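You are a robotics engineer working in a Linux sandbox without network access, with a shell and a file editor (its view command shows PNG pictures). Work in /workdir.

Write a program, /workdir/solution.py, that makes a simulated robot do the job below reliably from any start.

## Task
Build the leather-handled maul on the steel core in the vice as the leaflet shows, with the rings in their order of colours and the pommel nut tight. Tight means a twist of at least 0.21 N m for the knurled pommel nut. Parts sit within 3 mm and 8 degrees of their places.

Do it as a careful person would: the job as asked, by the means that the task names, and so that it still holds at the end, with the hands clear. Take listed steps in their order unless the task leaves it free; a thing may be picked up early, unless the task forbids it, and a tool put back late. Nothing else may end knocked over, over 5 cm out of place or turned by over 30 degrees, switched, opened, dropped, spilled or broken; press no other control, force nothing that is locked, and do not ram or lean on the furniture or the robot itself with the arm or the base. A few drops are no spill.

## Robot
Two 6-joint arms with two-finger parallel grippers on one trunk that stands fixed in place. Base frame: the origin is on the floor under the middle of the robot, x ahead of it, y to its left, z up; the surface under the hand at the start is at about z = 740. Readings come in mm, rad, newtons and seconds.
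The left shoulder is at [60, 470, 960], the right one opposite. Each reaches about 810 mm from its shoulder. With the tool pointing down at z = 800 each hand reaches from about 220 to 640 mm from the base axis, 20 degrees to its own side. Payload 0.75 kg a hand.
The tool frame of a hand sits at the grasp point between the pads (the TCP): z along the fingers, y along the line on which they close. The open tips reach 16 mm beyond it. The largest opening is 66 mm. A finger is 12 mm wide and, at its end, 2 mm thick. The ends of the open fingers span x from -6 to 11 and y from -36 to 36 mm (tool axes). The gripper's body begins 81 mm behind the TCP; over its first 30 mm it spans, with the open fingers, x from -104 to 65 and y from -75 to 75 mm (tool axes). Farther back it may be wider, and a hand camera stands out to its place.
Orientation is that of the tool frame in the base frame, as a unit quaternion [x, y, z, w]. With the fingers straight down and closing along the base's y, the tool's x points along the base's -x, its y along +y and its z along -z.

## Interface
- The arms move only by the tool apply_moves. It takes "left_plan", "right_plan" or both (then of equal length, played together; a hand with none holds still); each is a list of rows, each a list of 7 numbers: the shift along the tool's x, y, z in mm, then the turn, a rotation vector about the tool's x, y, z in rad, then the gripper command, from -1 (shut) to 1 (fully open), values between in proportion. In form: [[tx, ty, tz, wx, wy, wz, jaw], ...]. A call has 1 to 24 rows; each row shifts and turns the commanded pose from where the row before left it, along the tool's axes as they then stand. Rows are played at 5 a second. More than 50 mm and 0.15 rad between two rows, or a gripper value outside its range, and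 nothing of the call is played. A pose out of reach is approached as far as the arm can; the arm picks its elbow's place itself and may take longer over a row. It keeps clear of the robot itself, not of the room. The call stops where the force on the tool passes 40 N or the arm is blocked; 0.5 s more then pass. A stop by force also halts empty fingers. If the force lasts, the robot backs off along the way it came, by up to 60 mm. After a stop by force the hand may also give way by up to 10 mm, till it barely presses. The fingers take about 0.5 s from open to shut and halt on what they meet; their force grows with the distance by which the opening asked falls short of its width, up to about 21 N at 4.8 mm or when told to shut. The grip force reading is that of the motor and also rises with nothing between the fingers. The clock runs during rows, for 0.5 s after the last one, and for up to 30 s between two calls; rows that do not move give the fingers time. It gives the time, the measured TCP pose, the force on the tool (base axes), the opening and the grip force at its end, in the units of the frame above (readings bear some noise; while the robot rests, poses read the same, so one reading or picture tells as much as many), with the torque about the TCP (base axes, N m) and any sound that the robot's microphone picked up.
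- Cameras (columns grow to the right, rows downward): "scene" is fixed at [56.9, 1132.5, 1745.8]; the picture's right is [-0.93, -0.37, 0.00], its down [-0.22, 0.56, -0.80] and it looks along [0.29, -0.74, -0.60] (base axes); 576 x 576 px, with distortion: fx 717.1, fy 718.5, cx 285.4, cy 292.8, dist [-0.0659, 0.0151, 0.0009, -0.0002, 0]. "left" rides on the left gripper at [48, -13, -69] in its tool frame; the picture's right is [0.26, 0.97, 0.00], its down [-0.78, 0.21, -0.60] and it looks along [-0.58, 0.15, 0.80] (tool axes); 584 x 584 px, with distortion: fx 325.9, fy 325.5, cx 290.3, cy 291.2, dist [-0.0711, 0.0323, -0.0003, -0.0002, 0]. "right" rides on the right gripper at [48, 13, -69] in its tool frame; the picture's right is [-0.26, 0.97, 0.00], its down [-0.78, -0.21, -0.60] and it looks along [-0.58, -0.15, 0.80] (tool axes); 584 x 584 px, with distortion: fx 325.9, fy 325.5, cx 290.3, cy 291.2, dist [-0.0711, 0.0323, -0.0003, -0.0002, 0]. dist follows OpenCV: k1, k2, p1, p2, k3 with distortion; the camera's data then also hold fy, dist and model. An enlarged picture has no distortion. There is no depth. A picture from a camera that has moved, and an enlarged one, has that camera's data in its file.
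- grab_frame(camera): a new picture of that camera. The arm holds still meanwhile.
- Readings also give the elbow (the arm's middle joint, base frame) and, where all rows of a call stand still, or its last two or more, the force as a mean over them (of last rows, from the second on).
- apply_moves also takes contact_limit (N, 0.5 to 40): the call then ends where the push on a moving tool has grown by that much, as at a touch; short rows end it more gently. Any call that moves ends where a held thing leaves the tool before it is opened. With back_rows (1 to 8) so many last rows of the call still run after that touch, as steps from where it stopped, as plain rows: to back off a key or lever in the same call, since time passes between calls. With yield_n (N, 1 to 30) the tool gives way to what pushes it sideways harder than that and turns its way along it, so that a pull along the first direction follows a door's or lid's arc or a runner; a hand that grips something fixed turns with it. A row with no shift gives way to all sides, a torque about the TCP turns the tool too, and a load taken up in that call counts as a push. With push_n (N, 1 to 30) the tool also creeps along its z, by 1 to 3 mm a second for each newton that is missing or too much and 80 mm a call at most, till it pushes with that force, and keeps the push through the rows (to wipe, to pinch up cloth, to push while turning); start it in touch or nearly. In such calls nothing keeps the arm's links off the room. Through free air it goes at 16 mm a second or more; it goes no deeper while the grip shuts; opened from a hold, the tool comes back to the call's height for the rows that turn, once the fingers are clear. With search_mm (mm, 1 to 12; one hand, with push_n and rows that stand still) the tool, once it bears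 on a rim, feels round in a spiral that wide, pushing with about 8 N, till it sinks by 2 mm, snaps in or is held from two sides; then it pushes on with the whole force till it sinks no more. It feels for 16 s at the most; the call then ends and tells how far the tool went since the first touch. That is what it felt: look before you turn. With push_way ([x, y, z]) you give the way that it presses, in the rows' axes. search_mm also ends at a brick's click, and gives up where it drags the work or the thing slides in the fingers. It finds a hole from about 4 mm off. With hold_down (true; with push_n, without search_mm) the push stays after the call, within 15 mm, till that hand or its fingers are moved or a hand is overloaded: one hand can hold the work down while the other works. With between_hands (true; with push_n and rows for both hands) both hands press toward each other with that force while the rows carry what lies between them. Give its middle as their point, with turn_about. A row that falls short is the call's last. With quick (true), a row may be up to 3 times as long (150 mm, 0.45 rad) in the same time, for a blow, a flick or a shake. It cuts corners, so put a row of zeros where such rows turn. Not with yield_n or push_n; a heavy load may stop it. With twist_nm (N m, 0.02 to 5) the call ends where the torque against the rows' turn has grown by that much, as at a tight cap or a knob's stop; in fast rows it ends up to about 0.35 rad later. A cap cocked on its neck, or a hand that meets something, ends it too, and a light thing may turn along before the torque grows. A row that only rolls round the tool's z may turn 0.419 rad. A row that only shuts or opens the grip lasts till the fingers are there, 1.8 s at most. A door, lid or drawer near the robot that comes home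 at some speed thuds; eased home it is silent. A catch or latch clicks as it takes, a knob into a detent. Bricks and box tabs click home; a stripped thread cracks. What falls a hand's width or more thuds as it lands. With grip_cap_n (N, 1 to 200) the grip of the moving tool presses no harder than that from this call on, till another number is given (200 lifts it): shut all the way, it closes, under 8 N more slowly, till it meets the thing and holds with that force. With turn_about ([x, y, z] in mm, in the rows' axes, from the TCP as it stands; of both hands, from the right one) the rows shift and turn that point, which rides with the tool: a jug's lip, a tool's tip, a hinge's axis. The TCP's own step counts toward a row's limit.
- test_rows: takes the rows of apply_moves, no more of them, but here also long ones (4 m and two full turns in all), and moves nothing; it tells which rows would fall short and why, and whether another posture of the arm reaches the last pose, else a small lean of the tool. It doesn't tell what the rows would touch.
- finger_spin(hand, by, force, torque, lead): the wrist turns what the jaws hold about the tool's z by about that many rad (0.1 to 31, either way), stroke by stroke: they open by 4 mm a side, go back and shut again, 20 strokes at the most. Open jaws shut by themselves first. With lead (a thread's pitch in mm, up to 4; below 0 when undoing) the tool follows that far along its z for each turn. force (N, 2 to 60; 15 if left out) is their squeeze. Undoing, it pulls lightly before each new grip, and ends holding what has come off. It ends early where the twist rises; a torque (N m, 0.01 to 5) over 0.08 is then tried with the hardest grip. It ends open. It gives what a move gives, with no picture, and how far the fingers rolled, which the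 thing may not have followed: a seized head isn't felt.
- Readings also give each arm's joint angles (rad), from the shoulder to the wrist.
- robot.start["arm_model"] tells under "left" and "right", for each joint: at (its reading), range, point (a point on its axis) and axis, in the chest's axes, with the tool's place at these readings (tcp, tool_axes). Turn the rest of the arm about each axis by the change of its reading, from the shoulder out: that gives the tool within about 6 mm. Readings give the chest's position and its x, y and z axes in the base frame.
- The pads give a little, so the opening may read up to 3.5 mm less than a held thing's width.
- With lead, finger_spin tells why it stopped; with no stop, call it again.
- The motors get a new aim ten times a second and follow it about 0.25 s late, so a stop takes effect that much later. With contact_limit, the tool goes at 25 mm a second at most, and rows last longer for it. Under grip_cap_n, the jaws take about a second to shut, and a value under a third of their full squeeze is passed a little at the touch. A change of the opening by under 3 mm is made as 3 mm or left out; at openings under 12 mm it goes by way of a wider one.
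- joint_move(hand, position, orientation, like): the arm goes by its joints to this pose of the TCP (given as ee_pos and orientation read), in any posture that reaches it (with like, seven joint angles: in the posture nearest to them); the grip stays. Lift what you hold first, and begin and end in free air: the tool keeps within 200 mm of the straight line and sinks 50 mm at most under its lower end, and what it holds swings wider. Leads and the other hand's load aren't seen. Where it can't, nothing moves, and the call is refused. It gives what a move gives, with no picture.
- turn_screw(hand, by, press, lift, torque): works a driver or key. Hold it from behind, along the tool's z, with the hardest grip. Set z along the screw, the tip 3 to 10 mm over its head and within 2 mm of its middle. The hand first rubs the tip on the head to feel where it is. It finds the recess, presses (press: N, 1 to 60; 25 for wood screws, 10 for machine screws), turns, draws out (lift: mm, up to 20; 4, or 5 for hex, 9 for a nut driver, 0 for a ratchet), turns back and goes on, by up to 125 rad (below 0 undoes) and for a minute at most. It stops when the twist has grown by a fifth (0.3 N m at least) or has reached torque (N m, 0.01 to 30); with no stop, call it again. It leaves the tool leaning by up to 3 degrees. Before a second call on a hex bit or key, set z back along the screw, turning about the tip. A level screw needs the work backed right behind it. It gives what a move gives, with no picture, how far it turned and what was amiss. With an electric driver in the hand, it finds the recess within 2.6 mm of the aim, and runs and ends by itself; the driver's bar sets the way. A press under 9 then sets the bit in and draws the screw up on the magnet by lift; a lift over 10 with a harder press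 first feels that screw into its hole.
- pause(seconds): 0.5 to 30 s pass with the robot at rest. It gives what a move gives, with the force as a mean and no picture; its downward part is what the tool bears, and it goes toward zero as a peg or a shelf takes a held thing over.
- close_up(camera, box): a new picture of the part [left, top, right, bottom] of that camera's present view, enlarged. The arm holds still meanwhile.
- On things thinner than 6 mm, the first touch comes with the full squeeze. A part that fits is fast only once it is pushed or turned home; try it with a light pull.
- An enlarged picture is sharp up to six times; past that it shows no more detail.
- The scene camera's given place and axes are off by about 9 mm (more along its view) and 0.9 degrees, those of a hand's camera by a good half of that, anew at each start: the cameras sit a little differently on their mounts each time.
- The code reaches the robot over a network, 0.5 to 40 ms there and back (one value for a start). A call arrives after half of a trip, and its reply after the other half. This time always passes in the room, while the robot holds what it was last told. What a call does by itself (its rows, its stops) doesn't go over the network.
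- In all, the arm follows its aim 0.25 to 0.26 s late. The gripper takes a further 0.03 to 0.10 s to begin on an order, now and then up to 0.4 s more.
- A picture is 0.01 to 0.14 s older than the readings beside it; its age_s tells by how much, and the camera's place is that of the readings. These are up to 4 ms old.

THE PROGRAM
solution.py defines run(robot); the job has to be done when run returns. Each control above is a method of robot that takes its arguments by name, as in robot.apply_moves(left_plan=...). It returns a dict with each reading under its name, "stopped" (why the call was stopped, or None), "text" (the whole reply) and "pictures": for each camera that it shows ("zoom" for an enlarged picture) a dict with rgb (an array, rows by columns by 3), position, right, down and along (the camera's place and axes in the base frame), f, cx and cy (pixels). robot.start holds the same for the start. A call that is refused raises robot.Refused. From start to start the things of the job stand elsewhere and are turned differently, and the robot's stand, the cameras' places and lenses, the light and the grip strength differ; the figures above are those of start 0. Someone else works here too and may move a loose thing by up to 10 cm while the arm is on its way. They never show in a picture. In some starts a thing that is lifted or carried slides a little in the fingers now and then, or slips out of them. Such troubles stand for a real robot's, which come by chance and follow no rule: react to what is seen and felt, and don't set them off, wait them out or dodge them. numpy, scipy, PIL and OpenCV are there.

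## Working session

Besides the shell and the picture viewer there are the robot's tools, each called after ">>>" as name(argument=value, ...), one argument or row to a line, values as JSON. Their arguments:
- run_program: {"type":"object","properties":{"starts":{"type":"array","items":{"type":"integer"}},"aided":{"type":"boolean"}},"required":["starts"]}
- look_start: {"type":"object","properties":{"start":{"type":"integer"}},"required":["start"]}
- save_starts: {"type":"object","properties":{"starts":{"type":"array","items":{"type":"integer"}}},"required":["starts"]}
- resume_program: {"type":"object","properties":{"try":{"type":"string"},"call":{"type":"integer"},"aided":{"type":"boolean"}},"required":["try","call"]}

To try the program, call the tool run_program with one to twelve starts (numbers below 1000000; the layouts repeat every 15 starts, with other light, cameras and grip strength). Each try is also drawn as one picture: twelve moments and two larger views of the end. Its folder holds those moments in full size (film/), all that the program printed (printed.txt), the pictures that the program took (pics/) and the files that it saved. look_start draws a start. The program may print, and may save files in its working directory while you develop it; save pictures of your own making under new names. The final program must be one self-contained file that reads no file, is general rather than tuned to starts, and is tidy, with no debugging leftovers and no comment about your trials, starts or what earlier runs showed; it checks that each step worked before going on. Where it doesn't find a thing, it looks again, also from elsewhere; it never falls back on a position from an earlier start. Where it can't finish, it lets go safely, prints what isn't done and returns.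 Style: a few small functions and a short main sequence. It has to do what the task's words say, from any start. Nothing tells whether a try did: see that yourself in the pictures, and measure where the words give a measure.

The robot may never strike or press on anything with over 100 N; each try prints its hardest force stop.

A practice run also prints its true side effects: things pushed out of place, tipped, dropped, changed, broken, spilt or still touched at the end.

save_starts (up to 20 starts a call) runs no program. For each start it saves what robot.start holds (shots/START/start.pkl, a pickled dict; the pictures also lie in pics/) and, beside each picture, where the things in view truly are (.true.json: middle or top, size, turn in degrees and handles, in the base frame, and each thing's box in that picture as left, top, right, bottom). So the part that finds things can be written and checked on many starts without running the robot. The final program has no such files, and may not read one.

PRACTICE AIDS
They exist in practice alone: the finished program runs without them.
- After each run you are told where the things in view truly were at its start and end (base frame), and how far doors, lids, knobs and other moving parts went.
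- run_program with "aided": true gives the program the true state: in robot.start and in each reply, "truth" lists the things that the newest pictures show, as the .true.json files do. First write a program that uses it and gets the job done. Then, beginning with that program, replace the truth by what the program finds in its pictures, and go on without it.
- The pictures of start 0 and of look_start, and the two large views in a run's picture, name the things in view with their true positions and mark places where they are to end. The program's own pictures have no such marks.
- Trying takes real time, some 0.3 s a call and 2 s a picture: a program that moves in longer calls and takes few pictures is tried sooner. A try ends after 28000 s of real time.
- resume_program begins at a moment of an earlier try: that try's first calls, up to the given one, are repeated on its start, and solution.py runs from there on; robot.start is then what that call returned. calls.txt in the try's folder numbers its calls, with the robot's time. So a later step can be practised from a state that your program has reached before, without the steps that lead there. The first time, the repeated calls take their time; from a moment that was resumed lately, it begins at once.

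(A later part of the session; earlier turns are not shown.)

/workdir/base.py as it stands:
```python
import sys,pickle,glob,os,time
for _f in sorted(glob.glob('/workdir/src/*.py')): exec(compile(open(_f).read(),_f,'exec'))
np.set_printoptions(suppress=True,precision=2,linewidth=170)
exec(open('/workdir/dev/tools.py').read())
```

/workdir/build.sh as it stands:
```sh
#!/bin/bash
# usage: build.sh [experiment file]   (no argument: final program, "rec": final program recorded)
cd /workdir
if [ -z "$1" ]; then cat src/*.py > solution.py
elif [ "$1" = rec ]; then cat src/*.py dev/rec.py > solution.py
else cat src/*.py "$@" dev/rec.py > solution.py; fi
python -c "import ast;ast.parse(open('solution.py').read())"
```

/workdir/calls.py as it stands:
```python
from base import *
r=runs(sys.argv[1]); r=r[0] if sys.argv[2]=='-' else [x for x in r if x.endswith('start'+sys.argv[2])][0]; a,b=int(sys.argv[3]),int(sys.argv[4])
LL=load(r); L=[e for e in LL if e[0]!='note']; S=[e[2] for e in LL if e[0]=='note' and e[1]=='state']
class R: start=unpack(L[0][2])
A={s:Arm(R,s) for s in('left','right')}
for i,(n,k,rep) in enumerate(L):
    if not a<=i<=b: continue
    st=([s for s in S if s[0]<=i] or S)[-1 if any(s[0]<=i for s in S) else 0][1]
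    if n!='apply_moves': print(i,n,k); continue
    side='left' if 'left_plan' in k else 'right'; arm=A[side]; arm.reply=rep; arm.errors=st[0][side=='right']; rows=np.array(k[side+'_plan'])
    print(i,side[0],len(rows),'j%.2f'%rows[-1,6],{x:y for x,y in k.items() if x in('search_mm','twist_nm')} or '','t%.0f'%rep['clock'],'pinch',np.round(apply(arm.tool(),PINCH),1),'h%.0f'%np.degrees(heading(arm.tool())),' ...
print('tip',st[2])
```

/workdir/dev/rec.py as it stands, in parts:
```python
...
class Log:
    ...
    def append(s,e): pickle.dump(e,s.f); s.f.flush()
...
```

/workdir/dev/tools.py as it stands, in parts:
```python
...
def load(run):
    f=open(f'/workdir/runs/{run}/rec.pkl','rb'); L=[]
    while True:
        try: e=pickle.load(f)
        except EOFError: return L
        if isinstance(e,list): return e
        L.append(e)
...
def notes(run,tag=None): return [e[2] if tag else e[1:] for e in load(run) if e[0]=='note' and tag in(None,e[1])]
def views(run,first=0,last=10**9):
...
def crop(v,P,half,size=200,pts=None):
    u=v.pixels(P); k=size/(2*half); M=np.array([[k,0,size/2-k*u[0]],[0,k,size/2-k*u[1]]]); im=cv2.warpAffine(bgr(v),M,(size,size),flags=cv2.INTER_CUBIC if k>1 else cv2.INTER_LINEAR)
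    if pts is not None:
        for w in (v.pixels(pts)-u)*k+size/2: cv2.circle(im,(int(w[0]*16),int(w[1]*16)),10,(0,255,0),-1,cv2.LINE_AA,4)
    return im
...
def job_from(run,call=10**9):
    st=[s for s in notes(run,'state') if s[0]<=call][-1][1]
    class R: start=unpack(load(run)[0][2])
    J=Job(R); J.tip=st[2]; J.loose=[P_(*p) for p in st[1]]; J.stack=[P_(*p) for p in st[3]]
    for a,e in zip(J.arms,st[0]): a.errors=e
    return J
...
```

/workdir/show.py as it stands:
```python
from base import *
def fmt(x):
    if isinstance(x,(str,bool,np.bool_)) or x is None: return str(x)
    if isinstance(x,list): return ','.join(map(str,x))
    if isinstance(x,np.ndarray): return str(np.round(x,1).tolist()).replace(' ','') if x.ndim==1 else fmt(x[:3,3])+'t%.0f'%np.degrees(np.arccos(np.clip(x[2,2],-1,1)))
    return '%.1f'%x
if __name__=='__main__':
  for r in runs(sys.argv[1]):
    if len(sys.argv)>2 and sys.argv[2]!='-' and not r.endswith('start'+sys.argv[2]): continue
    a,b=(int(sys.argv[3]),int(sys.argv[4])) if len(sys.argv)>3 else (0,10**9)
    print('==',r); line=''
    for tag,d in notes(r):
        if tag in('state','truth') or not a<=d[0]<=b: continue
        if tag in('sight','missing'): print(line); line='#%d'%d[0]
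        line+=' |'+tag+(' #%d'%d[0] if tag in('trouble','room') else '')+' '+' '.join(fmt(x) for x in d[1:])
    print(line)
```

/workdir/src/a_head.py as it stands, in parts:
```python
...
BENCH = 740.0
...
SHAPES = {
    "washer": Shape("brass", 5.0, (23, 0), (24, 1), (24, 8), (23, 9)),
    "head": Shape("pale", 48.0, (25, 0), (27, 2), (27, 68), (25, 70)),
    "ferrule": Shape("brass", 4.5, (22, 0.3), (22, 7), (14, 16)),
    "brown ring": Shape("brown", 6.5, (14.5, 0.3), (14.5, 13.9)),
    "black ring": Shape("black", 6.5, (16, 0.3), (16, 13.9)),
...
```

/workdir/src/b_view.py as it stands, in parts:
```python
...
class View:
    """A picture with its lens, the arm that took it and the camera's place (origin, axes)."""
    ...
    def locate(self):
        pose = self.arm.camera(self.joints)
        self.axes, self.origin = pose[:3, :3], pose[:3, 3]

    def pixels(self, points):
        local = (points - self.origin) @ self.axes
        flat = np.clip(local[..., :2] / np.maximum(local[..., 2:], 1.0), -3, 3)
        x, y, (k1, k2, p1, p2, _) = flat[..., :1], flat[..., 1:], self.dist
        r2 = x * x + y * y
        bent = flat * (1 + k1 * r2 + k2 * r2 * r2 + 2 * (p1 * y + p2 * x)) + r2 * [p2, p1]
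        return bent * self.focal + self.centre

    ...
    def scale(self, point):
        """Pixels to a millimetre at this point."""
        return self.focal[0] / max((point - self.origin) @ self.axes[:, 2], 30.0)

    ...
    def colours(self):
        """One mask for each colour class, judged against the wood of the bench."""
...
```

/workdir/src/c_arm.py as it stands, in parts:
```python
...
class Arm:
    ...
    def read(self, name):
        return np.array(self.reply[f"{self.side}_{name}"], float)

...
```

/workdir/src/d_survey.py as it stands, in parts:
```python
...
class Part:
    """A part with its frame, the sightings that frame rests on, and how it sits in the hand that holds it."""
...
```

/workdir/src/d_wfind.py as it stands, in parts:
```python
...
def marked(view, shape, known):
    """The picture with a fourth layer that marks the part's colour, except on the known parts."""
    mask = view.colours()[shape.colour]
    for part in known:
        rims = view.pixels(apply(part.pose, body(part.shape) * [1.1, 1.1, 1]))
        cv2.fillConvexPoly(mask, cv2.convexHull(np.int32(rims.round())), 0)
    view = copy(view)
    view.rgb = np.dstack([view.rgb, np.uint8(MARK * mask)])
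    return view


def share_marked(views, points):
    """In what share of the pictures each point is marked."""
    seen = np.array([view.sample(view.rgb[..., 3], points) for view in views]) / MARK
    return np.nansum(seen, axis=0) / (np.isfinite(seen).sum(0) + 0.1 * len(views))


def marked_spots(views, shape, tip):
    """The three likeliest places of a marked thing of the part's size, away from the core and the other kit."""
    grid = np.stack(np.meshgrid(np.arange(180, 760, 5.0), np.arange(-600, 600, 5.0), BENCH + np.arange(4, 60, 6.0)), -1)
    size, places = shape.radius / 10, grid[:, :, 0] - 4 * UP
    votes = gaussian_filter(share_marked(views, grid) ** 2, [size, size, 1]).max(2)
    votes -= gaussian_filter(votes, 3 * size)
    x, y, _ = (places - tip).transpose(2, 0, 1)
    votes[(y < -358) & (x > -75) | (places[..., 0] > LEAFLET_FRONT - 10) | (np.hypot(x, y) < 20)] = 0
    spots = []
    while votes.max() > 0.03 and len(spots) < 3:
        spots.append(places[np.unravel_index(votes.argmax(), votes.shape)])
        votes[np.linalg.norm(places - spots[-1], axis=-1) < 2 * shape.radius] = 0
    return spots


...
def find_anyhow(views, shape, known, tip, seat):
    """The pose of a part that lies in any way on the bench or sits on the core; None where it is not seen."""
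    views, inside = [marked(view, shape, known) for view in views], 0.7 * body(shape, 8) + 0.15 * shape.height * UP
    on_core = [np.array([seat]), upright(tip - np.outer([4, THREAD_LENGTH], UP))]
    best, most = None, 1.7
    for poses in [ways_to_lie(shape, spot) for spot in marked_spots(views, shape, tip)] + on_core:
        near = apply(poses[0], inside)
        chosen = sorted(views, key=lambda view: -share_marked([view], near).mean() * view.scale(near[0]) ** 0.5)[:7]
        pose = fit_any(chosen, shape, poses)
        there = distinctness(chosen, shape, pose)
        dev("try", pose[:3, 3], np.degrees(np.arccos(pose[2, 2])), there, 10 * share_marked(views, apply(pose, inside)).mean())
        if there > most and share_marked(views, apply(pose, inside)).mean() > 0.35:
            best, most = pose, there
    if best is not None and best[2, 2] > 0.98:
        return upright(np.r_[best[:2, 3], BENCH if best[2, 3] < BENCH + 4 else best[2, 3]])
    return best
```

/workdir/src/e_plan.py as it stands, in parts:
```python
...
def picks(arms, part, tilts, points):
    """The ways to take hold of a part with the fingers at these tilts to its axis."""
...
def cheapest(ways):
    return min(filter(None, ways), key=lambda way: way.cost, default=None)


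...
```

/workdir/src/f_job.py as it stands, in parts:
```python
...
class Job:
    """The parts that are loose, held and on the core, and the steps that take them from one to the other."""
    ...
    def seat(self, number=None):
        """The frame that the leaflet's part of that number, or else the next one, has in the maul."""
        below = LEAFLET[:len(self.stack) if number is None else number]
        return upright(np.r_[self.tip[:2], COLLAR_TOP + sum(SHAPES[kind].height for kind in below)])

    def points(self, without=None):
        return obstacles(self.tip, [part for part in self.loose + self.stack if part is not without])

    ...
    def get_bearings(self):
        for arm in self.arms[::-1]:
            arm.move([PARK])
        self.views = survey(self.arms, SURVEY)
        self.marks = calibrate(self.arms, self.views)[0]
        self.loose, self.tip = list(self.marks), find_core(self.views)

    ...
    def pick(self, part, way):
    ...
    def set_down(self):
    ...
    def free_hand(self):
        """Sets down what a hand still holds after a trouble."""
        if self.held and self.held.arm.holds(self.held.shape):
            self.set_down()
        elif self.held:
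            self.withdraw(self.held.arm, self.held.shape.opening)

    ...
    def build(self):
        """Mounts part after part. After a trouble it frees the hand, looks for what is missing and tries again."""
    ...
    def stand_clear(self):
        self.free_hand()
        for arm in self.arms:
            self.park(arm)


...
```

```bash
cd /workdir; for n in 026 027 028 029 030 031; do echo "== $n"; cut -c1-1500 runs/${n}_start4/printed.txt | sed 's/\[[0-9., ]*\]//g' | head -20; done
```

```text
== 026
(-78, (1, -26, 0))

0 -78 (1, -26, 0); pause -78 (1, -26, 0); pause -78 (1, -26, 0); pause -78 (1, -26, 0); back -15 (2, 31, 0); grip -16 (2, 31, 0); spin -68 (2, 31, 0); spin -88 (2, 31, 0); open -88 (2, 31, 0); back -88 (2, 31, 0); grip -90 (2, 31, 0); spin -146 (2, 31, 0); spin -175 (2, 31, 0); open -175 (2, 31, 0); back -175 (2, 31, 0); grip -180 (2, 31, 0); spin 125 (2, 30, 0); spin 102 (2, 25, 0); open 102 (2, 25, 0); 
== 027
(-78, (1, -26, 0))

0 -78 (1, -26, 0); pause -78 (1, -26, 0); pause -78 (1, -26, 0); pause -78 (1, -26, 0); back -78 (2, -26, 0); grip -79 (2, -26, 0); spin -133 (2, -26, 0); spin 173 (2, -26, 0); open 173 (2, -26, 0); back 173 (2, -26, 0); grip 171 (2, -26, 0); spin 116 (2, -29, 0); spin 97 (2, -33, 0); open 97 (2, -33, 0); back 97 (2, -33, 0); grip 97 (2, -33, 0); spin 95 (2, -34, 0); open 95 (2, -34, 0); 
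== 028
0 5.5 881604815919 -1.8 | up 5.5 881604815919 -1.8 | over 25.3 881604826029 0.4 | 16 14.1 881604826029 1.7 | 13 8.6 881604826029 1.1 | 11 4.4 881604826029 1.1 | 9 4.2 881604826029 1.5 | 8 3.2 881604826029 0.0 | 7 2.7 881604826029 1.3 | 6 0.8 881604826029 0.5 | 5 1.1 881604826029 0.9 | 4 1.0 881604826029 0.7 | 3 -0.3 881604826029 4.9 | 2 -0.6 881604826029 6.7 | up -0.6 881604826029 6.7 | wait -0.6 881604826029 6.7 | wait -0.6 881604826029 6.7 | wait -0.6 881604826029 6.7 | 
== 029
34.8
88160481591
gap 29.3  33.4
(1004.0, [460.0, -131.0], 105.0, 1) [462.5, -124.3, 1004.1] [467.5, -124.5, 988.7]
29 (991.0, [466.0, -129.0], 105.0, 0) 
None [-0.3, -0.2, -0.3]
31 (986.0, [465.0, -130.0], 107.0, 0) [0.6, 1.2, -2.9]  [ 0.18 -0.14 -0.05]
0 (985.0, 57.0) 881604815917 | 1 (985.0, -161.0) 881604815916 | 2 (984.0, -20.0) 881604815915 | 3 (983.0, 125.0) 881604815914 | 4 (982.0, -91.0) 881604815913 | 5 (981.0, 52.0) 881604815912 | 6 (980.0, -166.0) 881604815911 | 7 (979.0, -22.0) 881604815911 | 8 (978.0, 126.0) 881604815910 | CALL 582 [ 468.33703704 -123.76296296  989.58809883]
== 030
0 10.8 15910 126 | up 34.0 15910 126 | jaw 35.5 15910 126 | tilt 42.7 15910 126 | swing 13.1 15910 126 | grip 8.6 15910 125 | spin 7.9 15919 15 | open 8.9 15919 15 | 
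swing 13.2 15919 15 | grip 8.9 15919 15 | spin 7.7 15919 -91 | open 8.9 15919 -91 | 
swing 12.9 15919 -91 | grip 10.0 15919 -94 | spin 9.5 15918 155 | open 11.2 15918 155 | 
swing 15.1 15918 155 | grip 8.7 15918 154 | spin 8.2 15918 44 | open 10.2 15918 44 | 
swing 13.6 15918 44 | grip 9.1 15918 44 | STOP 9.3 26918 4 | open 9.3 26918 4 | 
swing 15.7 26918 4 | grip 8.2 26918 4 | STOP 8.3 26918 4 | open 8.2 26918 4 | 
swing 13.7 26918 4 | grip 8.6 26918 4 | STOP 8.6 26918 4 | open 8.4 26918 4 | 
== 031
0 26918 4 -26 | up 26918 4 -26 | park 6918 4 -26 | wait 6918 4 -26 | back 26918 4 -26 | grip 26918 4 -26 | 
33 26918 4 -26 | 33 26918 4 -26 | 27 26918 4 -26 | 23 26918 4 -26 | 20 26918 4 -26 | 11 26918 4 -26 | 17 26918 4 -26 | 39 26918 4 -26 | 
-37 26918 5 -25 | -27 26918 5 -24 | -27 26918 6 -24 | -7 26918 6 -24 | -39 26918 6 -24 | -36 26918 7 -23 | -28 26918 8 -22 | -18 26918 8 -22 | -15 26918 8 -22 | -48 26918 9 -21 | -34 26918 10 -20 | -17 26918 10 -20 | -26 26918 11 -20 | -39 26918 11 -19 | -4 26918 12 -19 | -2 26918 12 -19 | -2 26918 12 -19 | -8 26918 12 -19 | open 26918 12 -19 | 
7 26918 12 -19 | 9 26918 12 -19 | 7 26918 12 -19 | 4 26918 12 -19 | 0 26918 12 -19 | 2 26918 12 -19 | 6 26918 12 -19 | 7 26918 12 -19 | 4 26918 12 -19 | 5 26918 12 -19 | 7 26918 12 -19 | 4 26918 12 -19 | 2 26918 12 -19 | 7 26918 12 -19 | 6 26918 12 -19 | 6 26918 12 -19 | 3 26918 12 -19 | 5 26918 12 -19 | 
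```

```bash
cd /workdir; cat > dev/e_mess.py <<'E'
def run(robot):
    global LEANS
    job=Job(robot); job.get_bearings(); self=job; normal=LEANS
    y=int(round(job.tip[1]/50)); n=[p for p in job.loose if p.kind=='nut'][0].foot
    plan=MESS[int(np.argmin([np.hypot(*(n[:2]-c)) for c in NUTS]))]
    for kind,lean in plan:
        part=[p for p in job.loose if p.kind==kind][0]
        try:
            way=cheapest(picks(job.arms,part,np.radians([50]),job.points(part)))
            job.pick(part,way); LEANS=np.radians([s*l for l in range(lean,70,-6) for s in(1,-1)]); job.set_down()
        except Trouble as t:
            print('mess',kind,t); LEANS=normal; job.free_hand()
    LEANS=normal
    job.build(); job.stand_clear(); print(len(job.stack))
NUTS=[(384,-3),(550,14),(581,-177),(504,-172)]
MESS=[[('washer',90),('nut',120),('brown ring',90)],[('head',90),('ferrule',114),('black ring',90)],[('ferrule',84),('butt ring',90),('nut',90)],[('ferrule',114),('red ring',90),('nut',120)]]
E
./build.sh dev/e_mess.py
```

```text
(no output)
```

>>> run_program(
  starts=[2,3,7,9],
  aided=true,
)

```text
start 2: the program ran to its end; ended at 1516 s after 645 calls; force stops 0; side effects: none; picture: runs/041_start2/film.png
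truly, at the start (base frame, mm): wide brass washer middle [374.0, 196.0, 744.0], turned -49.0 degrees; maul head middle [599.0, 220.0, 775.0], turned -80.0 degrees; tapered brass ferrule middle [307.0, 35.0, 748.0], turned -175.0 degrees; leather handle ring middle [249.0, -60.0, 747.0], turned -172.0 degrees; leather handle ring middle [570.0, 1.0, 747.0], turned -176.0 degrees; leather handle ring middle [626.0, 32.0, 747.0], turned -44.0 degrees; leather handle ring middle [466.0, -98.0, 747.0], turned -119.0 degrees; leather handle ring middle [293.0, 257.0, 747.0], turned 118.0 degrees; leather handle ring middle [321.0, -116.0, 747.0], turned -144.0 degrees; leather handle ring middle [466.0, 129.0, 747.0], turned -170.0 degrees; steel butt ring middle [565.0, -89.0, 745.0], turned 105.0 degrees; knurled pommel nut middle [384.0, -3.0, 751.0], turned -81.0 degrees
truly, at the end (base frame, mm): wide brass washer middle [465.0, 20.0, 778.0], turned 87.0 degrees; maul head middle [465.0, 20.0, 818.0], turned -156.0 degrees; tapered brass ferrule middle [465.0, 20.0, 861.0], turned 154.0 degrees; leather handle ring middle [465.0, 20.0, 876.0], turned -122.0 degrees; leather handle ring middle [465.0, 20.0, 945.0], turned 160.0 degrees; leather handle ring middle [465.0, 20.0, 932.0], turned -46.0 degrees; leather handle ring middle [465.0, 20.0, 918.0], turned -147.0 degrees; leather handle ring middle [465.0, 20.0, 904.0], turned 148.0 degrees; leather handle ring middle [465.0, 20.0, 890.0], turned -124.0 degrees; leather handle ring middle [465.0, 20.0, 959.0], turned -178.0 degrees; steel butt ring middle [465.0, 20.0, 971.0], turned 123.0 degrees; knurled pommel nut middle [465.0, 20.0, 988.0], turned -111.0 degrees
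12

start 3: the program ran to its end; ended at 2070 s after 899 calls; force stops 0; side effects: none; picture: runs/041_start3/film.png
truly, at the start (base frame, mm): wide brass washer middle [347.0, 32.0, 744.0], turned 55.0 degrees; maul head middle [548.0, 182.0, 775.0], turned 135.0 degrees; tapered brass ferrule middle [449.0, -244.0, 748.0], turned 171.0 degrees; leather handle ring middle [392.0, -294.0, 747.0], turned -6.0 degrees; leather handle ring middle [341.0, -157.0, 747.0], turned -4.0 degrees; leather handle ring middle [585.0, -89.0, 747.0], turned -150.0 degrees; leather handle ring middle [521.0, -212.0, 747.0], turned 104.0 degrees; leather handle ring middle [467.0, 171.0, 747.0], turned 106.0 degrees; leather handle ring middle [540.0, -288.0, 747.0], turned -36.0 degrees; leather handle ring middle [479.0, 62.0, 747.0], turned 94.0 degrees; steel butt ring middle [434.0, -146.0, 745.0], turned -120.0 degrees; knurled pommel nut middle [550.0, 14.0, 751.0], turned 153.0 degrees
truly, at the end (base frame, mm): wide brass washer middle [465.0, -30.0, 778.0], turned 46.0 degrees; maul head middle [465.0, -30.0, 818.0], turned -38.0 degrees; tapered brass ferrule middle [465.0, -30.0, 861.0], turned 45.0 degrees; leather handle ring middle [465.0, -30.0, 959.0], turned 38.0 degrees; leather handle ring middle [465.0, -30.0, 945.0], turned 53.0 degrees; leather handle ring middle [465.0, -30.0, 904.0], turned -144.0 degrees; leather handle ring middle [465.0, -30.0, 918.0], turned 123.0 degrees; leather handle ring middle [465.0, -30.0, 932.0], turned 57.0 degrees; leather handle ring middle [465.0, -30.0, 890.0], turned -49.0 degrees; leather handle ring middle [465.0, -30.0, 876.0], turned 120.0 degrees; steel butt ring middle [465.0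, -30.0, 971.0], turned -148.0 degrees; knurled pommel nut middle [465.0, -30.0, 988.0], turned 114.0 degrees
Trouble: the nut did not come up.
12

start 7: the program ran to its end; ended at 3518 s after 1530 calls; force stops 0; side effects: none; picture: runs/041_start7/film.png
truly, at the start (base frame, mm): wide brass washer middle [540.0, 137.0, 744.0], turned -46.0 degrees; maul head middle [319.0, -93.0, 775.0], turned -51.0 degrees; tapered brass ferrule middle [392.0, 27.0, 748.0], turned -54.0 degrees; leather handle ring middle [266.0, -162.0, 747.0], turned -85.0 degrees; leather handle ring middle [366.0, -219.0, 747.0], turned 30.0 degrees; leather handle ring middle [561.0, 55.0, 747.0], turned 100.0 degrees; leather handle ring middle [600.0, -112.0, 747.0], turned 45.0 degrees; leather handle ring middle [342.0, 128.0, 747.0], turned 157.0 degrees; leather handle ring middle [514.0, -15.0, 747.0], turned -48.0 degrees; leather handle ring middle [628.0, -255.0, 747.0], turned -168.0 degrees; steel butt ring middle [438.0, -465.0, 745.0], turned 20.0 degrees; knurled pommel nut middle [581.0, -177.0, 751.0], turned -170.0 degrees
truly, at the end (base frame, mm): wide brass washer middle [465.0, -130.0, 778.0], turned -106.0 degrees; maul head middle [465.0, -130.0, 818.0], turned -121.0 degrees; tapered brass ferrule middle [465.0, -130.0, 861.0], turned -102.0 degrees; leather handle ring middle [465.0, -130.0, 960.0], turned -135.0 degrees; leather handle ring middle [465.0, -130.0, 890.0], turned 82.0 degrees; leather handle ring middle [465.0, -130.0, 932.0], turned 51.0 degrees; leather handle ring middle [465.0, -130.0, 918.0], turned 46.0 degrees; leather handle ring middle [465.0, -130.0, 904.0], turned 139.0 degrees; leather handle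 ring middle [465.0, -130.0, 946.0], turned 21.0 degrees; leather handle ring middle [465.0, -130.0, 876.0], turned 136.0 degrees; steel butt ring middle [327.0, -327.0, 758.0], turned 120.0 degrees; knurled pommel nut middle [390.0, -331.0, 755.0], turned 111.0 degrees
Trouble: the fingers did not close on the brown ring.
Trouble: no butt ring is in sight.
Trouble: no butt ring is in sight.
Trouble: no butt ring is in sight.
Trouble: no butt ring is in sight.
Trouble: no butt ring is in sight.
Trouble: no butt ring is in sight.
Trouble: no butt ring is in sight.
Trouble: no butt ring is in sight.
Trouble: no butt ring is in sight.
Trouble: no butt ring is in sight.
Trouble: no butt ring is in sight.
Trouble: no butt ring is in sight.
10

start 9: the program ran to its end; ended at 1638 s after 723 calls; force stops 1, the hardest at 41 N; side effects: none; picture: runs/041_start9/film.png
truly, at the start (base frame, mm): wide brass washer middle [344.0, 124.0, 744.0], turned 22.0 degrees; maul head middle [564.0, 264.0, 775.0], turned -110.0 degrees; tapered brass ferrule middle [256.0, -50.0, 748.0], turned -32.0 degrees; leather handle ring middle [425.0, -129.0, 747.0], turned 6.0 degrees; leather handle ring middle [389.0, -56.0, 747.0], turned -176.0 degrees; leather handle ring middle [535.0, 185.0, 747.0], turned -21.0 degrees; leather handle ring middle [329.0, 55.0, 747.0], turned -80.0 degrees; leather handle ring middle [546.0, -30.0, 747.0], turned 110.0 degrees; leather handle ring middle [632.0, -31.0, 747.0], turned -83.0 degrees; leather handle ring middle [251.0, 274.0, 747.0], turned 92.0 degrees; steel butt ring middle [574.0, 49.0, 745.0], turned -138.0 degrees; knurled pommel nut middle [504.0, -172.0, 751.0], turned -52.0 degrees
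truly, at the end (base frame, mm): wide brass washer middle [465.0, 20.0, 778.0], turned 11.0 degrees; maul head middle [465.0, 20.0, 818.0], turned -139.0 degrees; tapered brass ferrule middle [465.0, 20.0, 861.0], turned -134.0 degrees; leather handle ring middle [465.0, 20.0, 876.0], turned 21.0 degrees; leather handle ring middle [465.0, 20.0, 890.0], turned 165.0 degrees; leather handle ring middle [465.0, 20.0, 904.0], turned -66.0 degrees; leather handle ring middle [465.0, 20.0, 918.0], turned 51.0 degrees; leather handle ring middle [465.0, 20.0, 932.0], turned 94.0 degrees; leather handle ring middle [465.0, 20.0, 946.0], turned -83.0 degrees; leather handle ring middle [465.0, 20.0, 959.0], turned 145.0 degrees; steel butt ring middle [465.0, 20.0, 971.0], turned -124.0 degrees; knurled pommel nut middle [465.0, 20.0, 988.0], turned 152.0 degrees
mess ferrule the fingers did not close on the ferrule
Trouble: the right hand stopped in row 17 (right hand): the held thing left the tool; the commanded pose is now the measured one.
12
```

```bash
cd /workdir; python brief.py 41 | cut -c1-260
```

```text
== 041_start2 lifts 18
  #65 put 90.2 [387.0,193.6,765.0] 0.5
  #83 put 96.2 [283.3,-218.7,758.2] 0.5
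  #101 put 90.2 [284.8,155.0,755.4] 0.5
     moved: [('washer', [376, 184, 764], 90), ('brown ring', [281, 149, 755], 90), ('nut', [287, -209, 755], 90)]
  #153 found washer [384.1,178.0,764.2]t89
  #153 found brown ring [290.3,141.8,754.2]t90
  #153 found nut [279.4,-219.3,755.6]t93
  #168 put 11.8 [409.1,230.2,745.5] 0.5
  #341 grasp teal ring [-0.8  0.3 -0.1] 8deg 2.2
  #387 put 0.3 [310.0,170.9,740.6] 0.5
  #419 grasp brown ring [-1.6 -0.1  0.4] 7deg 2.1
  #445 grasp butt ring [-0.7  0.3 -0.1] 10deg 2.2
  #464 put 3.5 [352.7,-107.7,741.7] 0.5
  #486 pull 0.0   turns 28 total 6.1 ['1.57', '1.55', '1.56', '1.15*', '0.08*', '0.08*']
== 041_start3 lifts 19
  #61 put 90.4 [380.2,287.3,768.1] 0.5
  #81 put 102.2 [284.9,-313.8,763.0] 0.5
  #101 put 90.1 [285.3,-174.9,756.3] 0.5
  #103 room black ring 6.7
     moved: [('head', [409, 270, 767], 90), ('ferrule', [309, -288, 748], 180), ('black ring', [281, -167, 755], 90)]
  #152 found head [382.5,289.2,767.4]t89
  #152 found ferrule [312.9,-286.0,755.7]t180
  #152 found black ring None
     moved: [('head', [409, 270, 767], 90), ('ferrule', [309, -288, 748], 180), ('black ring', [281, -167, 755], 90)]
  #227 found black ring None
  #242 put 0.5 [328.2,252.2,741.2] 0.5
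     moved: [('head', [325, 251, 775], 180), ('ferrule', [309, -288, 748], 180), ('black ring', [281, -167, 755], 90)]
  #293 found black ring None
     moved: [('head', [464, -30, 818], 180), ('ferrule', [309, -288, 748], 180), ('black ring', [281, -167, 755], 90)]
  #364 found black ring None
  #378 put 72.5 [329.0,42.4,773.0] 12.0
     moved: [('head', [464, -30, 818], 180), ('ferrule', [331, 23, 748], 0), ('black ring', [281, -167, 755], 90)]
  #430 found ferrule [334.9,24.4,740.0]t0
  #430 found black ring [279.8,-170.4,756.4]t97
  #447 grasp ferrule [-0.8 -0.   0.8] 7deg 2.4
  #572 put 11.9 [291.5,-189.1,742.9] 0.5
  #574 room black ring -0.6
  #617 grasp brown ring [-0.2 -0.1 -0.3] 6deg 2.5
  #651 TROUBLE nut 3.7s after grip [558.  54. 836.] stopped in row 5 (left hand): the held thing left the tool; the comman
     moved: [('head', [465, -30, 818], 180), ('black ring', [465, -30, 945], 180), ('nut', [535, 26, 751], 0)]
     moved: [('head', [465, -30, 818], 180), ('black ring', [465, -30, 945], 180), ('nut', [535, 26, 751], 0)]
  #704 found nut [539.0,28.3,740.0]t0
  #707 sight nut [-0.2  0.2] 2.0
  #729 pull 0.1   turns 32 total 6.4 ['0.02*', '0.04*', '0.58', '0.02*', '0.02*', '0.02*']
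== 041_start7 lifts 15
  #62 put 84.1 [443.8,106.1,762.4] 0.5
  #78 put 90.3 [326.9,-332.7,758.3] 0.5
  #95 put 90.2 [380.4,-333.0,755.0] 0.5
     moved: [('ferrule', [478, 133, 748], 180), ('butt ring', [327, -327, 758], 90), ('nut', [390, -331, 755], 90)]
  #146 found ferrule [482.6,130.6,755.7]t180
  #146 found butt ring None
  #146 found nut [380.7,-335.1,755.0]t90
     moved: [('ferrule', [478, 133, 748], 180), ('butt ring', [327, -327, 758], 90), ('nut', [390, -331, 755], 90)]
  #223 found butt ring None
     moved: [('ferrule', [478, 133, 748], 180), ('butt ring', [327, -327, 758], 90), ('nut', [390, -331, 755], 90)]
  #292 found butt ring None
  #307 put 68.7 [457.2,175.3,772.2] 12.0
     moved: [('ferrule', [465, 187, 748], 0), ('butt ring', [327, -327, 758], 90), ('nut', [390, -331, 755], 90)]
  #358 found ferrule [469.7,185.0,740.0]t0
  #358 found butt ring None
     moved: [('butt ring', [327, -327, 758], 90), ('nut', [390, -331, 755], 90)]
  #430 found butt ring None
  #436 TROUBLE brown ring 0.0s after grip [ 626. -263.  761.] None
     moved: [('brown ring', [627, -178, 747], 0), ('butt ring', [327, -327, 758], 90), ('nut', [390, -331, 755], 90)]
     moved: [('brown ring', [627, -178, 747], 0), ('butt ring', [327, -327, 758], 90), ('nut', [390, -331, 755], 90)]
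  #489 found brown ring [629.7,-180.7,740.0]t0
  #489 found butt ring None
     moved: [('butt ring', [327, -327, 758], 90), ('nut', [390, -331, 755], 90)]
  #557 found butt ring None
     moved: [('butt ring', [327, -327, 758], 90), ('nut', [390, -331, 755], 90)]
  #624 found butt ring None
     moved: [('butt ring', [327, -327, 758], 90), ('nut', [390, -331, 755], 90)]
  #695 found butt ring None
     moved: [('butt ring', [327, -327, 758], 90), ('nut', [390, -331, 755], 90)]
  #765 found butt ring None
     moved: [('butt ring', [327, -327, 758], 90), ('nut', [390, -331, 755], 90)]
  #843 found butt ring None
     moved: [('butt ring', [327, -327, 758], 90), ('nut', [390, -331, 755], 90)]
  #911 found butt ring None
     moved: [('butt ring', [327, -327, 758], 90), ('nut', [390, -331, 755], 90)]
  #978 found butt ring None
  #978 TROUBLE brown ring  0 None
     moved: [('butt ring', [327, -327, 758], 90), ('nut', [390, -331, 755], 90)]
  #1028 found butt ring None
  #1028 TROUBLE brown ring  0 None
     moved: [('butt ring', [327, -327, 758], 90), ('nut', [390, -331, 755], 90)]
  #1078 found butt ring None
  #1078 TROUBLE brown ring  0 None
     moved: [('butt ring', [327, -327, 758], 90), ('nut', [390, -331, 755], 90)]
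  #1128 found butt ring None
  #1128 TROUBLE brown ring  0 None
     moved: [('butt ring', [327, -327, 758], 90), ('nut', [390, -331, 755], 90)]
  #1178 found butt ring None
  #1178 TROUBLE brown ring  0 None
     moved: [('butt ring', [327, -327, 758], 90), ('nut', [390, -331, 755], 90)]
  #1228 found butt ring None
  #1228 TROUBLE brown ring  0 None
     moved: [('butt ring', [327, -327, 758], 90), ('nut', [390, -331, 755], 90)]
  #1278 found butt ring None
  #1278 TROUBLE brown ring  0 None
     moved: [('butt ring', [327, -327, 758], 90), ('nut', [390, -331, 755], 90)]
  #1328 found butt ring None
  #1328 TROUBLE brown ring  0 None
     moved: [('butt ring', [327, -327, 758], 90), ('nut', [390, -331, 755], 90)]
  #1378 found butt ring None
  #1378 TROUBLE brown ring  0 None
     moved: [('butt ring', [327, -327, 758], 90), ('nut', [390, -331, 755], 90)]
  #1428 found butt ring None
  #1428 TROUBLE brown ring  0 None
     moved: [('butt ring', [327, -327, 758], 90), ('nut', [390, -331, 755], 90)]
  #1478 found butt ring None
  #1478 TROUBLE brown ring  0 None
     moved: [('butt ring', [327, -327, 758], 90), ('nut', [390, -331, 755], 90)]
  #1528 found butt ring None
  #1528 TROUBLE brown ring  0 None
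== 041_start9 lifts 18
  #70 put 90.5 [345.5,-213.7,758.1] 0.5
  #91 put 88.8 [343.8,-215.9,760.4] 0.5
     moved: [('ferrule', [218, 23, 748], 0), ('red ring', [345, -216, 747], 180), ('nut', [386, -194, 751], 180)]
  #142 found ferrule [217.4,21.6,740.0]t0
  #142 found red ring [344.4,-218.2,740.0]t0
  #142 found nut [384.7,-197.3,763.1]t180
  #261 grasp teal ring [-1.7  0.   0.4] 8deg 2.7
  #276 TROUBLE red ring 8.1s after grip [ 416.  -28. 1053.] stopped in row 17 (right hand): the held thing left the tool; the comm
     moved: [('red ring', [390, -61, 747], 180), ('nut', [386, -194, 751], 180)]
     moved: [('red ring', [390, -61, 747], 180), ('nut', [386, -194, 751], 180)]
  #329 found red ring [389.1,-64.0,740.0]t0
  #399 grasp black ring [-2.6  0.1  0.8] 7deg 2.4
  #463 put 71.7 [309.7,-141.1,766.2] 12.0
     moved: [('red ring', [465, 20, 918], 180), ('nut', [314, -155, 755], 90)]
  #515 found nut [313.3,-145.7,755.1]t88
  #527 grasp nut [-1.8  0.1 -4.7] -2deg 2.9
  #529 put 0.4 [309.5,-151.5,740.8] 0.5
  #551 pull -0.0   turns 28 total 6.3 ['1.56', '1.56', '1.56', '0.23*', '0.22*', '0.23*']
```

```bash
cd /workdir; python show.py 41 3 100 230 | grep missing | cut -c1-1500;  python show.py 41 7 140 300 | grep missing | cut -c1-900; python calls.py 41 9 48 60; cat > tmiss.py <<'E'
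from base import *
def survey_at(r,call):
    J=job_from(r,call); A,V=views(r,first=call-50,last=call); 
    for a,b in zip(A,J.arms): a.errors=b.errors
    V=V[-20:]
    for v in V: v.locate()
    return J,V
if __name__=='__main__':
    ims=[]
    for r,call,k,P in(('041_start3',225,'black ring',[279.8,-170.4,756]),('041_start7',221,'butt ring',[327,-332,758])):
        call=[d[0] for d in notes(r,'missing') if abs(d[0]-call)<6][0]; J,V=survey_at(r,call); P=np.array(P,float)
        W=[marked(v,SHAPES[k],J.loose) for v in V]; vs=[(v,w) for v,w in zip(V,W) if (abs(v.pixels(P)-292)<290).all()]; print(len(vs),share_marked(W,P[None]))
        for v,w in vs[:12]: ims.append(crop(v,P,50*v.scale(P),95))
        ims+=[np.zeros((95,95,3),np.uint8)]*(-len(ims)%12)
        for v,w in vs[:12]: u=copy(w); u.rgb=np.dstack([w.rgb[...,3]]*3)*2; ims.append(crop(u,P,50*v.scale(P),95))
        ims+=[np.zeros((95,95,3),np.uint8)]*(-len(ims)%12)
    cv2.imwrite('v/m.png',np.vstack([np.hstack(ims[i:i+12]) for i in range(0,len(ims),12)]))
E
python tmiss.py
```

```text
#150 |missing head,ferrule,black ring |try [382.5,289.2,767.4] 89.4 2.8 5.9 |try [712.0,218.1,739.9] 0.0 1.2 6.8 |try [468.8,587.9,762.4] 60.4 1.2 7.5 |try [478.7,-40.0,773.1] 0.0 1.2 2.4 |try [483.9,-36.7,984.9] 0.0 1.2 5.1 |found head [382.5,289.2,767.4]t89 |try [312.9,-286.0,755.7] 180.0 2.1 3.6 |try [458.9,-34.4,773.8] 0.0 1.2 0.0 |try [466.7,-31.3,984.3] 0.0 1.2 0.0 |found ferrule [312.9,-286.0,755.7]t180 |try [282.1,-164.8,748.1] 30.1 1.5 5.8 |try [187.6,222.6,739.9] 0.0 1.1 2.4 |try [227.6,-607.7,763.9] 0.0 1.2 2.6 |try [459.2,-27.8,774.3] 0.0 1.2 1.6 |try [463.8,-25.4,985.7] 0.0 1.2 2.2 |found black ring None
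#225 |missing black ring |try [286.9,-161.9,752.0] 0.0 1.4 5.9 |try [193.4,258.8,768.0] 89.6 1.4 3.4 |try [187.0,214.7,755.9] 89.9 1.3 2.4 |try [464.4,-20.6,782.5] 0.0 1.3 0.1 |try [462.6,-16.8,986.2] 0.0 1.3 2.0 |found black ring None
#144 |missing ferrule,butt ring,nut |try [482.6,130.6,755.7] 180.0 2.6 8.0 |try [382.1,-332.2,758.2] 89.6 1.6 3.9 |try [475.3,-139.7,773.9] 0.0 1.2 0.0 |try [452.7,-137.5,974.6] 0.0 1.1 0.1 |found ferrule [482.6,130.6,755.7]t180 |try [698.1,19.7,740.7] 0.0 1.6 8.1 |try [178.5,383.5,782.0] 90.1 1.3 4.9 |try [188.8,339.6,793.8] 89.7 1.4 6.0 |try [474.4,-130.9,773.2] 0.0 1.3 6.8 |try [469.9,-131.2,974.2] 0.0 1.1 3.6 |found butt ring None |try [380.7,-335.1,755.0] 89.7 1.9 4.7 |try [472.3,-128.6,773.9] 0.0 1.2 0.0 |try [475.9,-133.4,974.4] 0.0 1.2 0.0 |found nut [380.7,-335.1,755.0]t90
#221 |missing butt ring |try [698.8,18.8,740.1] 0.0 1.5 8.3 |try [187.4,367.1,755.0] 60.3 1.5 0.7 |try [466.4,-181.6,751.9] 0.0 1.3 3.6 |try [461.6,-120.3,783.0] 0.0 1.1 0.2 |try [468.5,-131.6,974.4] 0.0 1.1 3.6 |found butt ring None
#290 |missing butt ring |try [699.1,18.8,740.5] 0.0 1.5 8.6 |try [193.2,378.5,751.9] 0.0 1.2 0.1 |try [704.8,-356.5,740.1] 0.0 1.2 7.5 |try [455.5,-132.5,852.3] 0.0 1.3 0.1 |try [468.5,-132.6,974.3] 0.0 1.1 3.4 |found butt ring None
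48 r 15 j1.00  t92 pinch [ 257.1 -471.  1133.8] h-3 F [ 0.  0. -0.] M [-0.01  0.03  0.07] gap 66.0 g0  
49 r 3 j0.70  t103 pinch [ 257.  -471.  1135.1] h-3 F [ 0.  0. -1.] M [-0.01 -0.05  0.02] gap 56.0 g0  
50 r 24 j0.70  t108 pinch [ 298.4 -108.4  856.1] h113 F [0. 0. 0.] M [-0.03  0.05  0.04] gap 56.0 g0  
51 r 6 j0.70  t110 pinch [273.4 -82.3 805.3] h119 F [ 0. -0.  0.] M [0.03 0.04 0.02] gap 56.0 g0  
52 close_up {'camera': 'right', 'box': [167, 35, 366, 233]}
53 r 8 j0.70  t114 pinch [254.4 -52.  749.5] h120 F [-2. -2.  2.] M [-0.01  0.01  0.01] gap 56.0 g0  
54 r 4 j0.70  t115 pinch [254.5 -51.8 745.2] h120 F [-2. -3.  2.] M [-0.01  0.07  0.03] gap 56.0 g0  
55 r 3 j-1.00  t116 pinch [256.3 -51.2 745. ] h120 F [-0. -2.  2.] M [0.02 0.02 0.  ] gap 0.0 g15  
56 r 3 j0.70  t118 pinch [257.9 -50.2 745.3] h120 F [-2. -1.  2.] M [-0.05 -0.07 -0.06] gap 55.7 g0  
57 r 8 j0.70  t120 pinch [274.1 -81.1 783.1] h120 F [ 2.  2. -3.] M [ 0.   -0.05 -0.03] gap 55.7 g0  
58 r 3 j0.42  t121 pinch [273.6 -81.5 783.3] h120 F [ 1.  2. -2.] M [0.   0.01 0.01] gap 46.7 g0  
59 r 8 j0.42  t123 pinch [326.9  16.2 809.2] h90 F [-2. -3.  1.] M [0.03 0.   0.04] gap 46.7 g0  
60 close_up {'camera': 'right', 'box': [172, 41, 348, 217]}
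tip [465.11  17.56 989.35]
12 [0.81]
11 [0.74]
```

View /workdir/v/m.png

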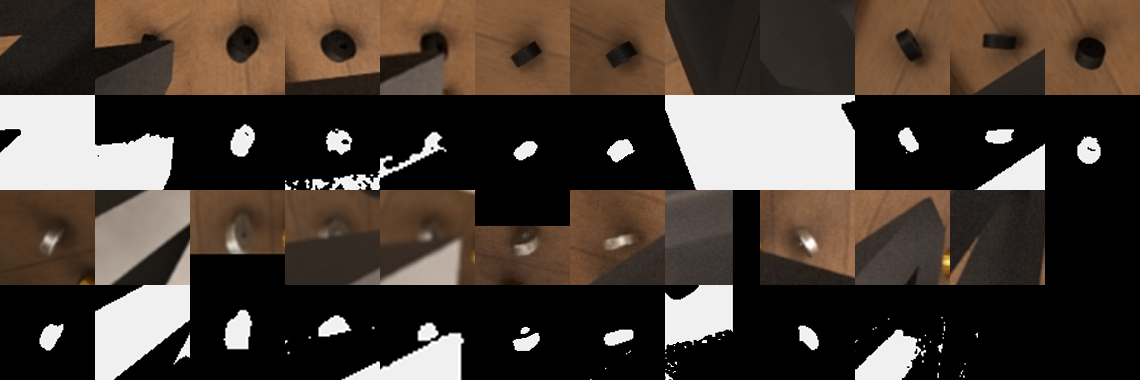

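```bash
cd /workdir; python - <<'E'
from base import *
L=[e for e in load('041_start9') if e[0]!='note']
for i,(n,k,r) in enumerate(L):
    if r.get('stopped') and 'force' in r['stopped'] and 'torque' not in r['stopped']: print(i,r['stopped'])
E
```

```text
87 stopped in row 3 (right hand): the force on the tool passed its limit at 41 N (the readings are from after the stop); the commanded pose is now the measured one
```

```bash
cd /workdir; python calls.py 41 9 84 91; python - <<'E'
p='/workdir/src/d_wfind.py'; s=open(p).read()
s=s.replace('''    """The picture with a fourth layer that marks the part's colour, except on the known parts."""
    mask = view.colours()[shape.colour]
''','''    """The picture with a fourth layer that marks the part's colour, except on wider things and on the known parts."""
    mask, width = view.colours()[shape.colour], int(2.2 * shape.radius * view.focal[0] / (view.origin[2] - BENCH))
    mask *= 1 - cv2.dilate(cv2.erode(mask, np.ones((width, width))), np.ones((width + 12, width + 12)))
''')
s=s.replace('''        chosen = sorted(views, key=lambda view: -share_marked([view], near).mean() * view.scale(near[0]) ** 0.5)[:7]
''','''        worth = np.array([share_marked([view], near).mean() * view.scale(near[0]) ** 0.5 for view in views])
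        chosen = [views[index] for index in (-worth).argsort()[:np.clip(sum(worth > 0.6 * worth.max()), 4, 7)]]
''')
s=s.replace(".mean() > 0.35",".mean() > 0.2").replace("votes.max() > 0.03 and len(spots) < 3","votes.max() > 0.02 and len(spots) < 4").replace("The three likeliest","The likeliest")
open(p,'w').write(s)
E
cat > tany2.py <<'E'
from tmiss import *
import functools
from show import fmt
_c=functools.lru_cache(20)(View.colours); View.colours=lambda v:{k:m.copy() for k,m in _c(v).items()}
for r,most in [x.split(':') for x in sys.argv[1:]]:
    N=notes(r); M=[d for t,d in N if t=='missing'][:int(most)]
    for d in M:
        J,V=survey_at(r,d[0])
        for k in d[1]:
            S=[]; find_anyhow.__globals__['dev']=lambda tag,*d:S.append('%.1f/%.0f'%d[2:]); t0=time.time()
            pose=find_anyhow(V,SHAPES[k],J.loose+[p for p in J.stack if p.shape.colour==SHAPES[k].colour],J.tip,J.seat())
            print(r,d[0],k,fmt(pose),*S,'%.0fs'%(time.time()-t0),flush=True)
            if pose is not None: J.loose.append(Part(k,pose))
E
export OMP_NUM_THREADS=1 OPENBLAS_NUM_THREADS=1; (timeout 570 python tany2.py 041_start3:4 041_start2:1 041_start9:3 > /tmp/a.txt 2>&1 &  timeout 570 python tany2.py 041_start7:6 039_start0:1 039_start5:1 040_start14:1 040_start11:1 > /tmp/b.txt 2>&1; wait); cat /tmp/a.txt /tmp/b.txt
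```

```text
84 close_up {'camera': 'right', 'box': [152, 123, 396, 367]}
85 r 6 j-1.00  t184 pinch [ 347.1 -209.2  776.8] h40 F [-2. -2. 22.] M [-0.25  0.14  0.  ] gap 28.6 g22  
86 r 4 j-1.00  t185 pinch [ 362.  -210.3  771.3] h39 F [ 2.  1. 33.] M [-0.39  0.27 -0.02] gap 26.2 g22  
87 r 4 j-1.00  t186 pinch [ 365.2 -206.3  770.6] h39 F [-3. -3.  1.] M [ 0.03 -0.01 -0.01] gap 0.0 g16 stopped in row 3 (right hand): the force on the tool passed its limit at 41 N (the readings are from after the stop); the commanded pose is now the measured one 
88 r 4 j-1.00  t187 pinch [ 356.4 -207.4  761.2] h39 F [ 4.  3. -3.] M [-0.09  0.04  0.02] gap 0.0 g16  
89 r 4 j-1.00  t188 pinch [ 351.7 -209.9  759.1] h39 F [4. 2. 1.] M [-0.06  0.04  0.02] gap 0.0 g17  
90 r 4 j-1.00  t190 pinch [ 351.5 -210.   758.9] h39 F [4. 2. 6.] M [-0.03  0.09 -0.02] gap 0.0 g17  
91 r 4 j-1.00  t191 pinch [ 351.4 -209.9  758.7] h39 F [5. 2. 8.] M [-0.08  0.09  0.06] gap 0.0 g18  
tip [465.11  17.61 989.35]
041_start3 150 head [382.5,289.2,767.4]t89 2.8/6 1.2/6 1.1/7 1.2/7 1.1/2 1.1/3 30s
041_start3 150 ferrule [312.7,-285.8,755.9]t180 2.1/4 1.2/0 1.2/0 6s
041_start3 150 black ring [290.1,-161.0,755.0]t88 2.1/5 1.2/4 1.5/2 1.3/3 1.2/2 1.2/1 15s
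041_start3 225 black ring [279.9,-171.6,756.1]t97 2.0/5 1.1/4 1.4/3 1.4/3 1.5/0 1.2/1 14s
041_start3 291 black ring [280.3,-171.2,756.1]t97 2.0/5 1.2/4 1.3/4 1.4/3 1.3/0 1.2/1 15s
041_start3 362 black ring [280.2,-171.1,756.2]t96 2.0/5 1.4/3 1.3/3 1.5/3 1.4/0 1.3/1 17s
041_start2 151 washer [377.5,183.8,764.3]t90 2.4/7 1.4/3 1.2/0 1.1/0 13s
041_start2 151 brown ring [281.1,152.5,754.2]t90 2.5/8 1.4/1 1.3/0 1.3/0 10s
041_start2 151 nut [279.4,-219.4,755.6]t93 2.1/5 1.3/0 1.5/0 11s
041_start9 140 ferrule [217.4,21.6,740.0]t0 2.2/8 1.4/7 1.2/0 1.2/0 15s
041_start9 140 red ring [344.5,-218.2,740.0]t0 2.6/7 1.0/0 1.2/0 7s
041_start9 140 nut [384.7,-197.3,763.1]t180 2.3/7 1.3/0 1.2/0 12s
041_start9 327 red ring [389.1,-64.0,740.0]t0 2.6/9 1.4/0 1.3/0 8s
041_start9 513 nut [313.3,-145.7,755.1]t88 2.2/7 1.3/0 1.3/0 12s
041_start7 144 ferrule [482.6,130.6,755.7]t180 2.6/8 1.6/3 1.5/1 1.2/0 1.2/0 19s
041_start7 144 butt ring [692.3,14.2,757.6]t88 1.3/4 1.3/5 1.8/5 1.5/7 1.3/7 1.2/3 28s
041_start7 144 nut [381.7,-338.7,755.0]t90 2.1/5 1.2/1 1.3/0 1.2/0 14s
041_start7 221 butt ring None 1.4/7 1.3/3 1.6/5 1.6/4 1.2/0 1.2/3 28s
041_start7 290 butt ring None 1.3/4 1.3/5 1.5/7 1.3/5 1.3/4 1.2/3 29s
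041_start7 356 ferrule [469.7,185.0,740.0]t0 2.1/8 1.4/1 1.5/0 1.1/0 13s
041_start7 356 butt ring None 1.4/4 1.4/7 1.4/5 1.2/3 1.2/0 1.2/4 28s
041_start7 428 butt ring None 1.4/4 1.4/7 1.5/5 1.2/4 1.3/0 1.2/3 30s
041_start7 487 brown ring [629.7,-180.7,740.0]t0 2.2/7 1.3/0 1.4/0 7s
041_start7 487 butt ring None 1.3/4 1.6/5 1.2/4 1.1/3 1.1/1 1.2/3 27s
039_start0 334 butt ring [382.5,70.0,740.0]t0 2.4/9 1.5/7 1.4/7 1.2/4 1.3/1 1.3/1 27s
039_start5 329 butt ring [386.0,-221.6,740.0]t0 2.4/7 1.8/7 1.7/6 1.3/5 1.4/3 1.2/3 27s
040_start14 137 head [573.7,-82.7,740.0]t0 3.5/8 1.1/5 1.3/6 1.5/6 1.3/1 1.4/2 27s
040_start11 301 brown ring [636.8,-296.6,740.0]t0 1.9/6 1.3/0 1.0/0 7s
```

```bash
cd /workdir; cat > tvote.py <<'E'
from tmiss import *
r='041_start7'; J,V=survey_at(r,144); shape=SHAPES['butt ring']; W=[marked(v,shape,J.loose) for v in V]
grid=np.stack(np.meshgrid(np.arange(180,760,5.0),np.arange(-600,600,5.0),BENCH+np.arange(4,60,6.0)),-1); size=1.8
v0=gaussian_filter(share_marked(W,grid)**2,[size,size,1]).max(2); v1=v0-gaussian_filter(v0,3*size)
im=np.vstack([np.clip(v0.T*500,0,255),np.clip(v1.T*1500,0,255)]).astype(np.uint8); im=cv2.cvtColor(cv2.resize(im,None,fx=2.5,fy=2.5),cv2.COLOR_GRAY2BGR)
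print(marked_spots(W,shape,J.tip), v1[(600-332)//5,(327-180)//5])
t=[cv2.resize(np.where(w.rgb[...,3:]>0,np.uint8([255,0,255]),bgr(v)),(290,290)) for v,w in list(zip(V,W))[10:14]]
cv2.imwrite('v/m.png',np.hstack([im,np.vstack([np.hstack(t[:2]),np.hstack(t[2:])])]))
E
python tvote.py
```

```text
[array([ 695., -370.,  740.]), array([ 470., -190.,  740.]), array([690.,  25., 740.]), array([ 695., -300.,  740.])] 0.08451318194993539
```

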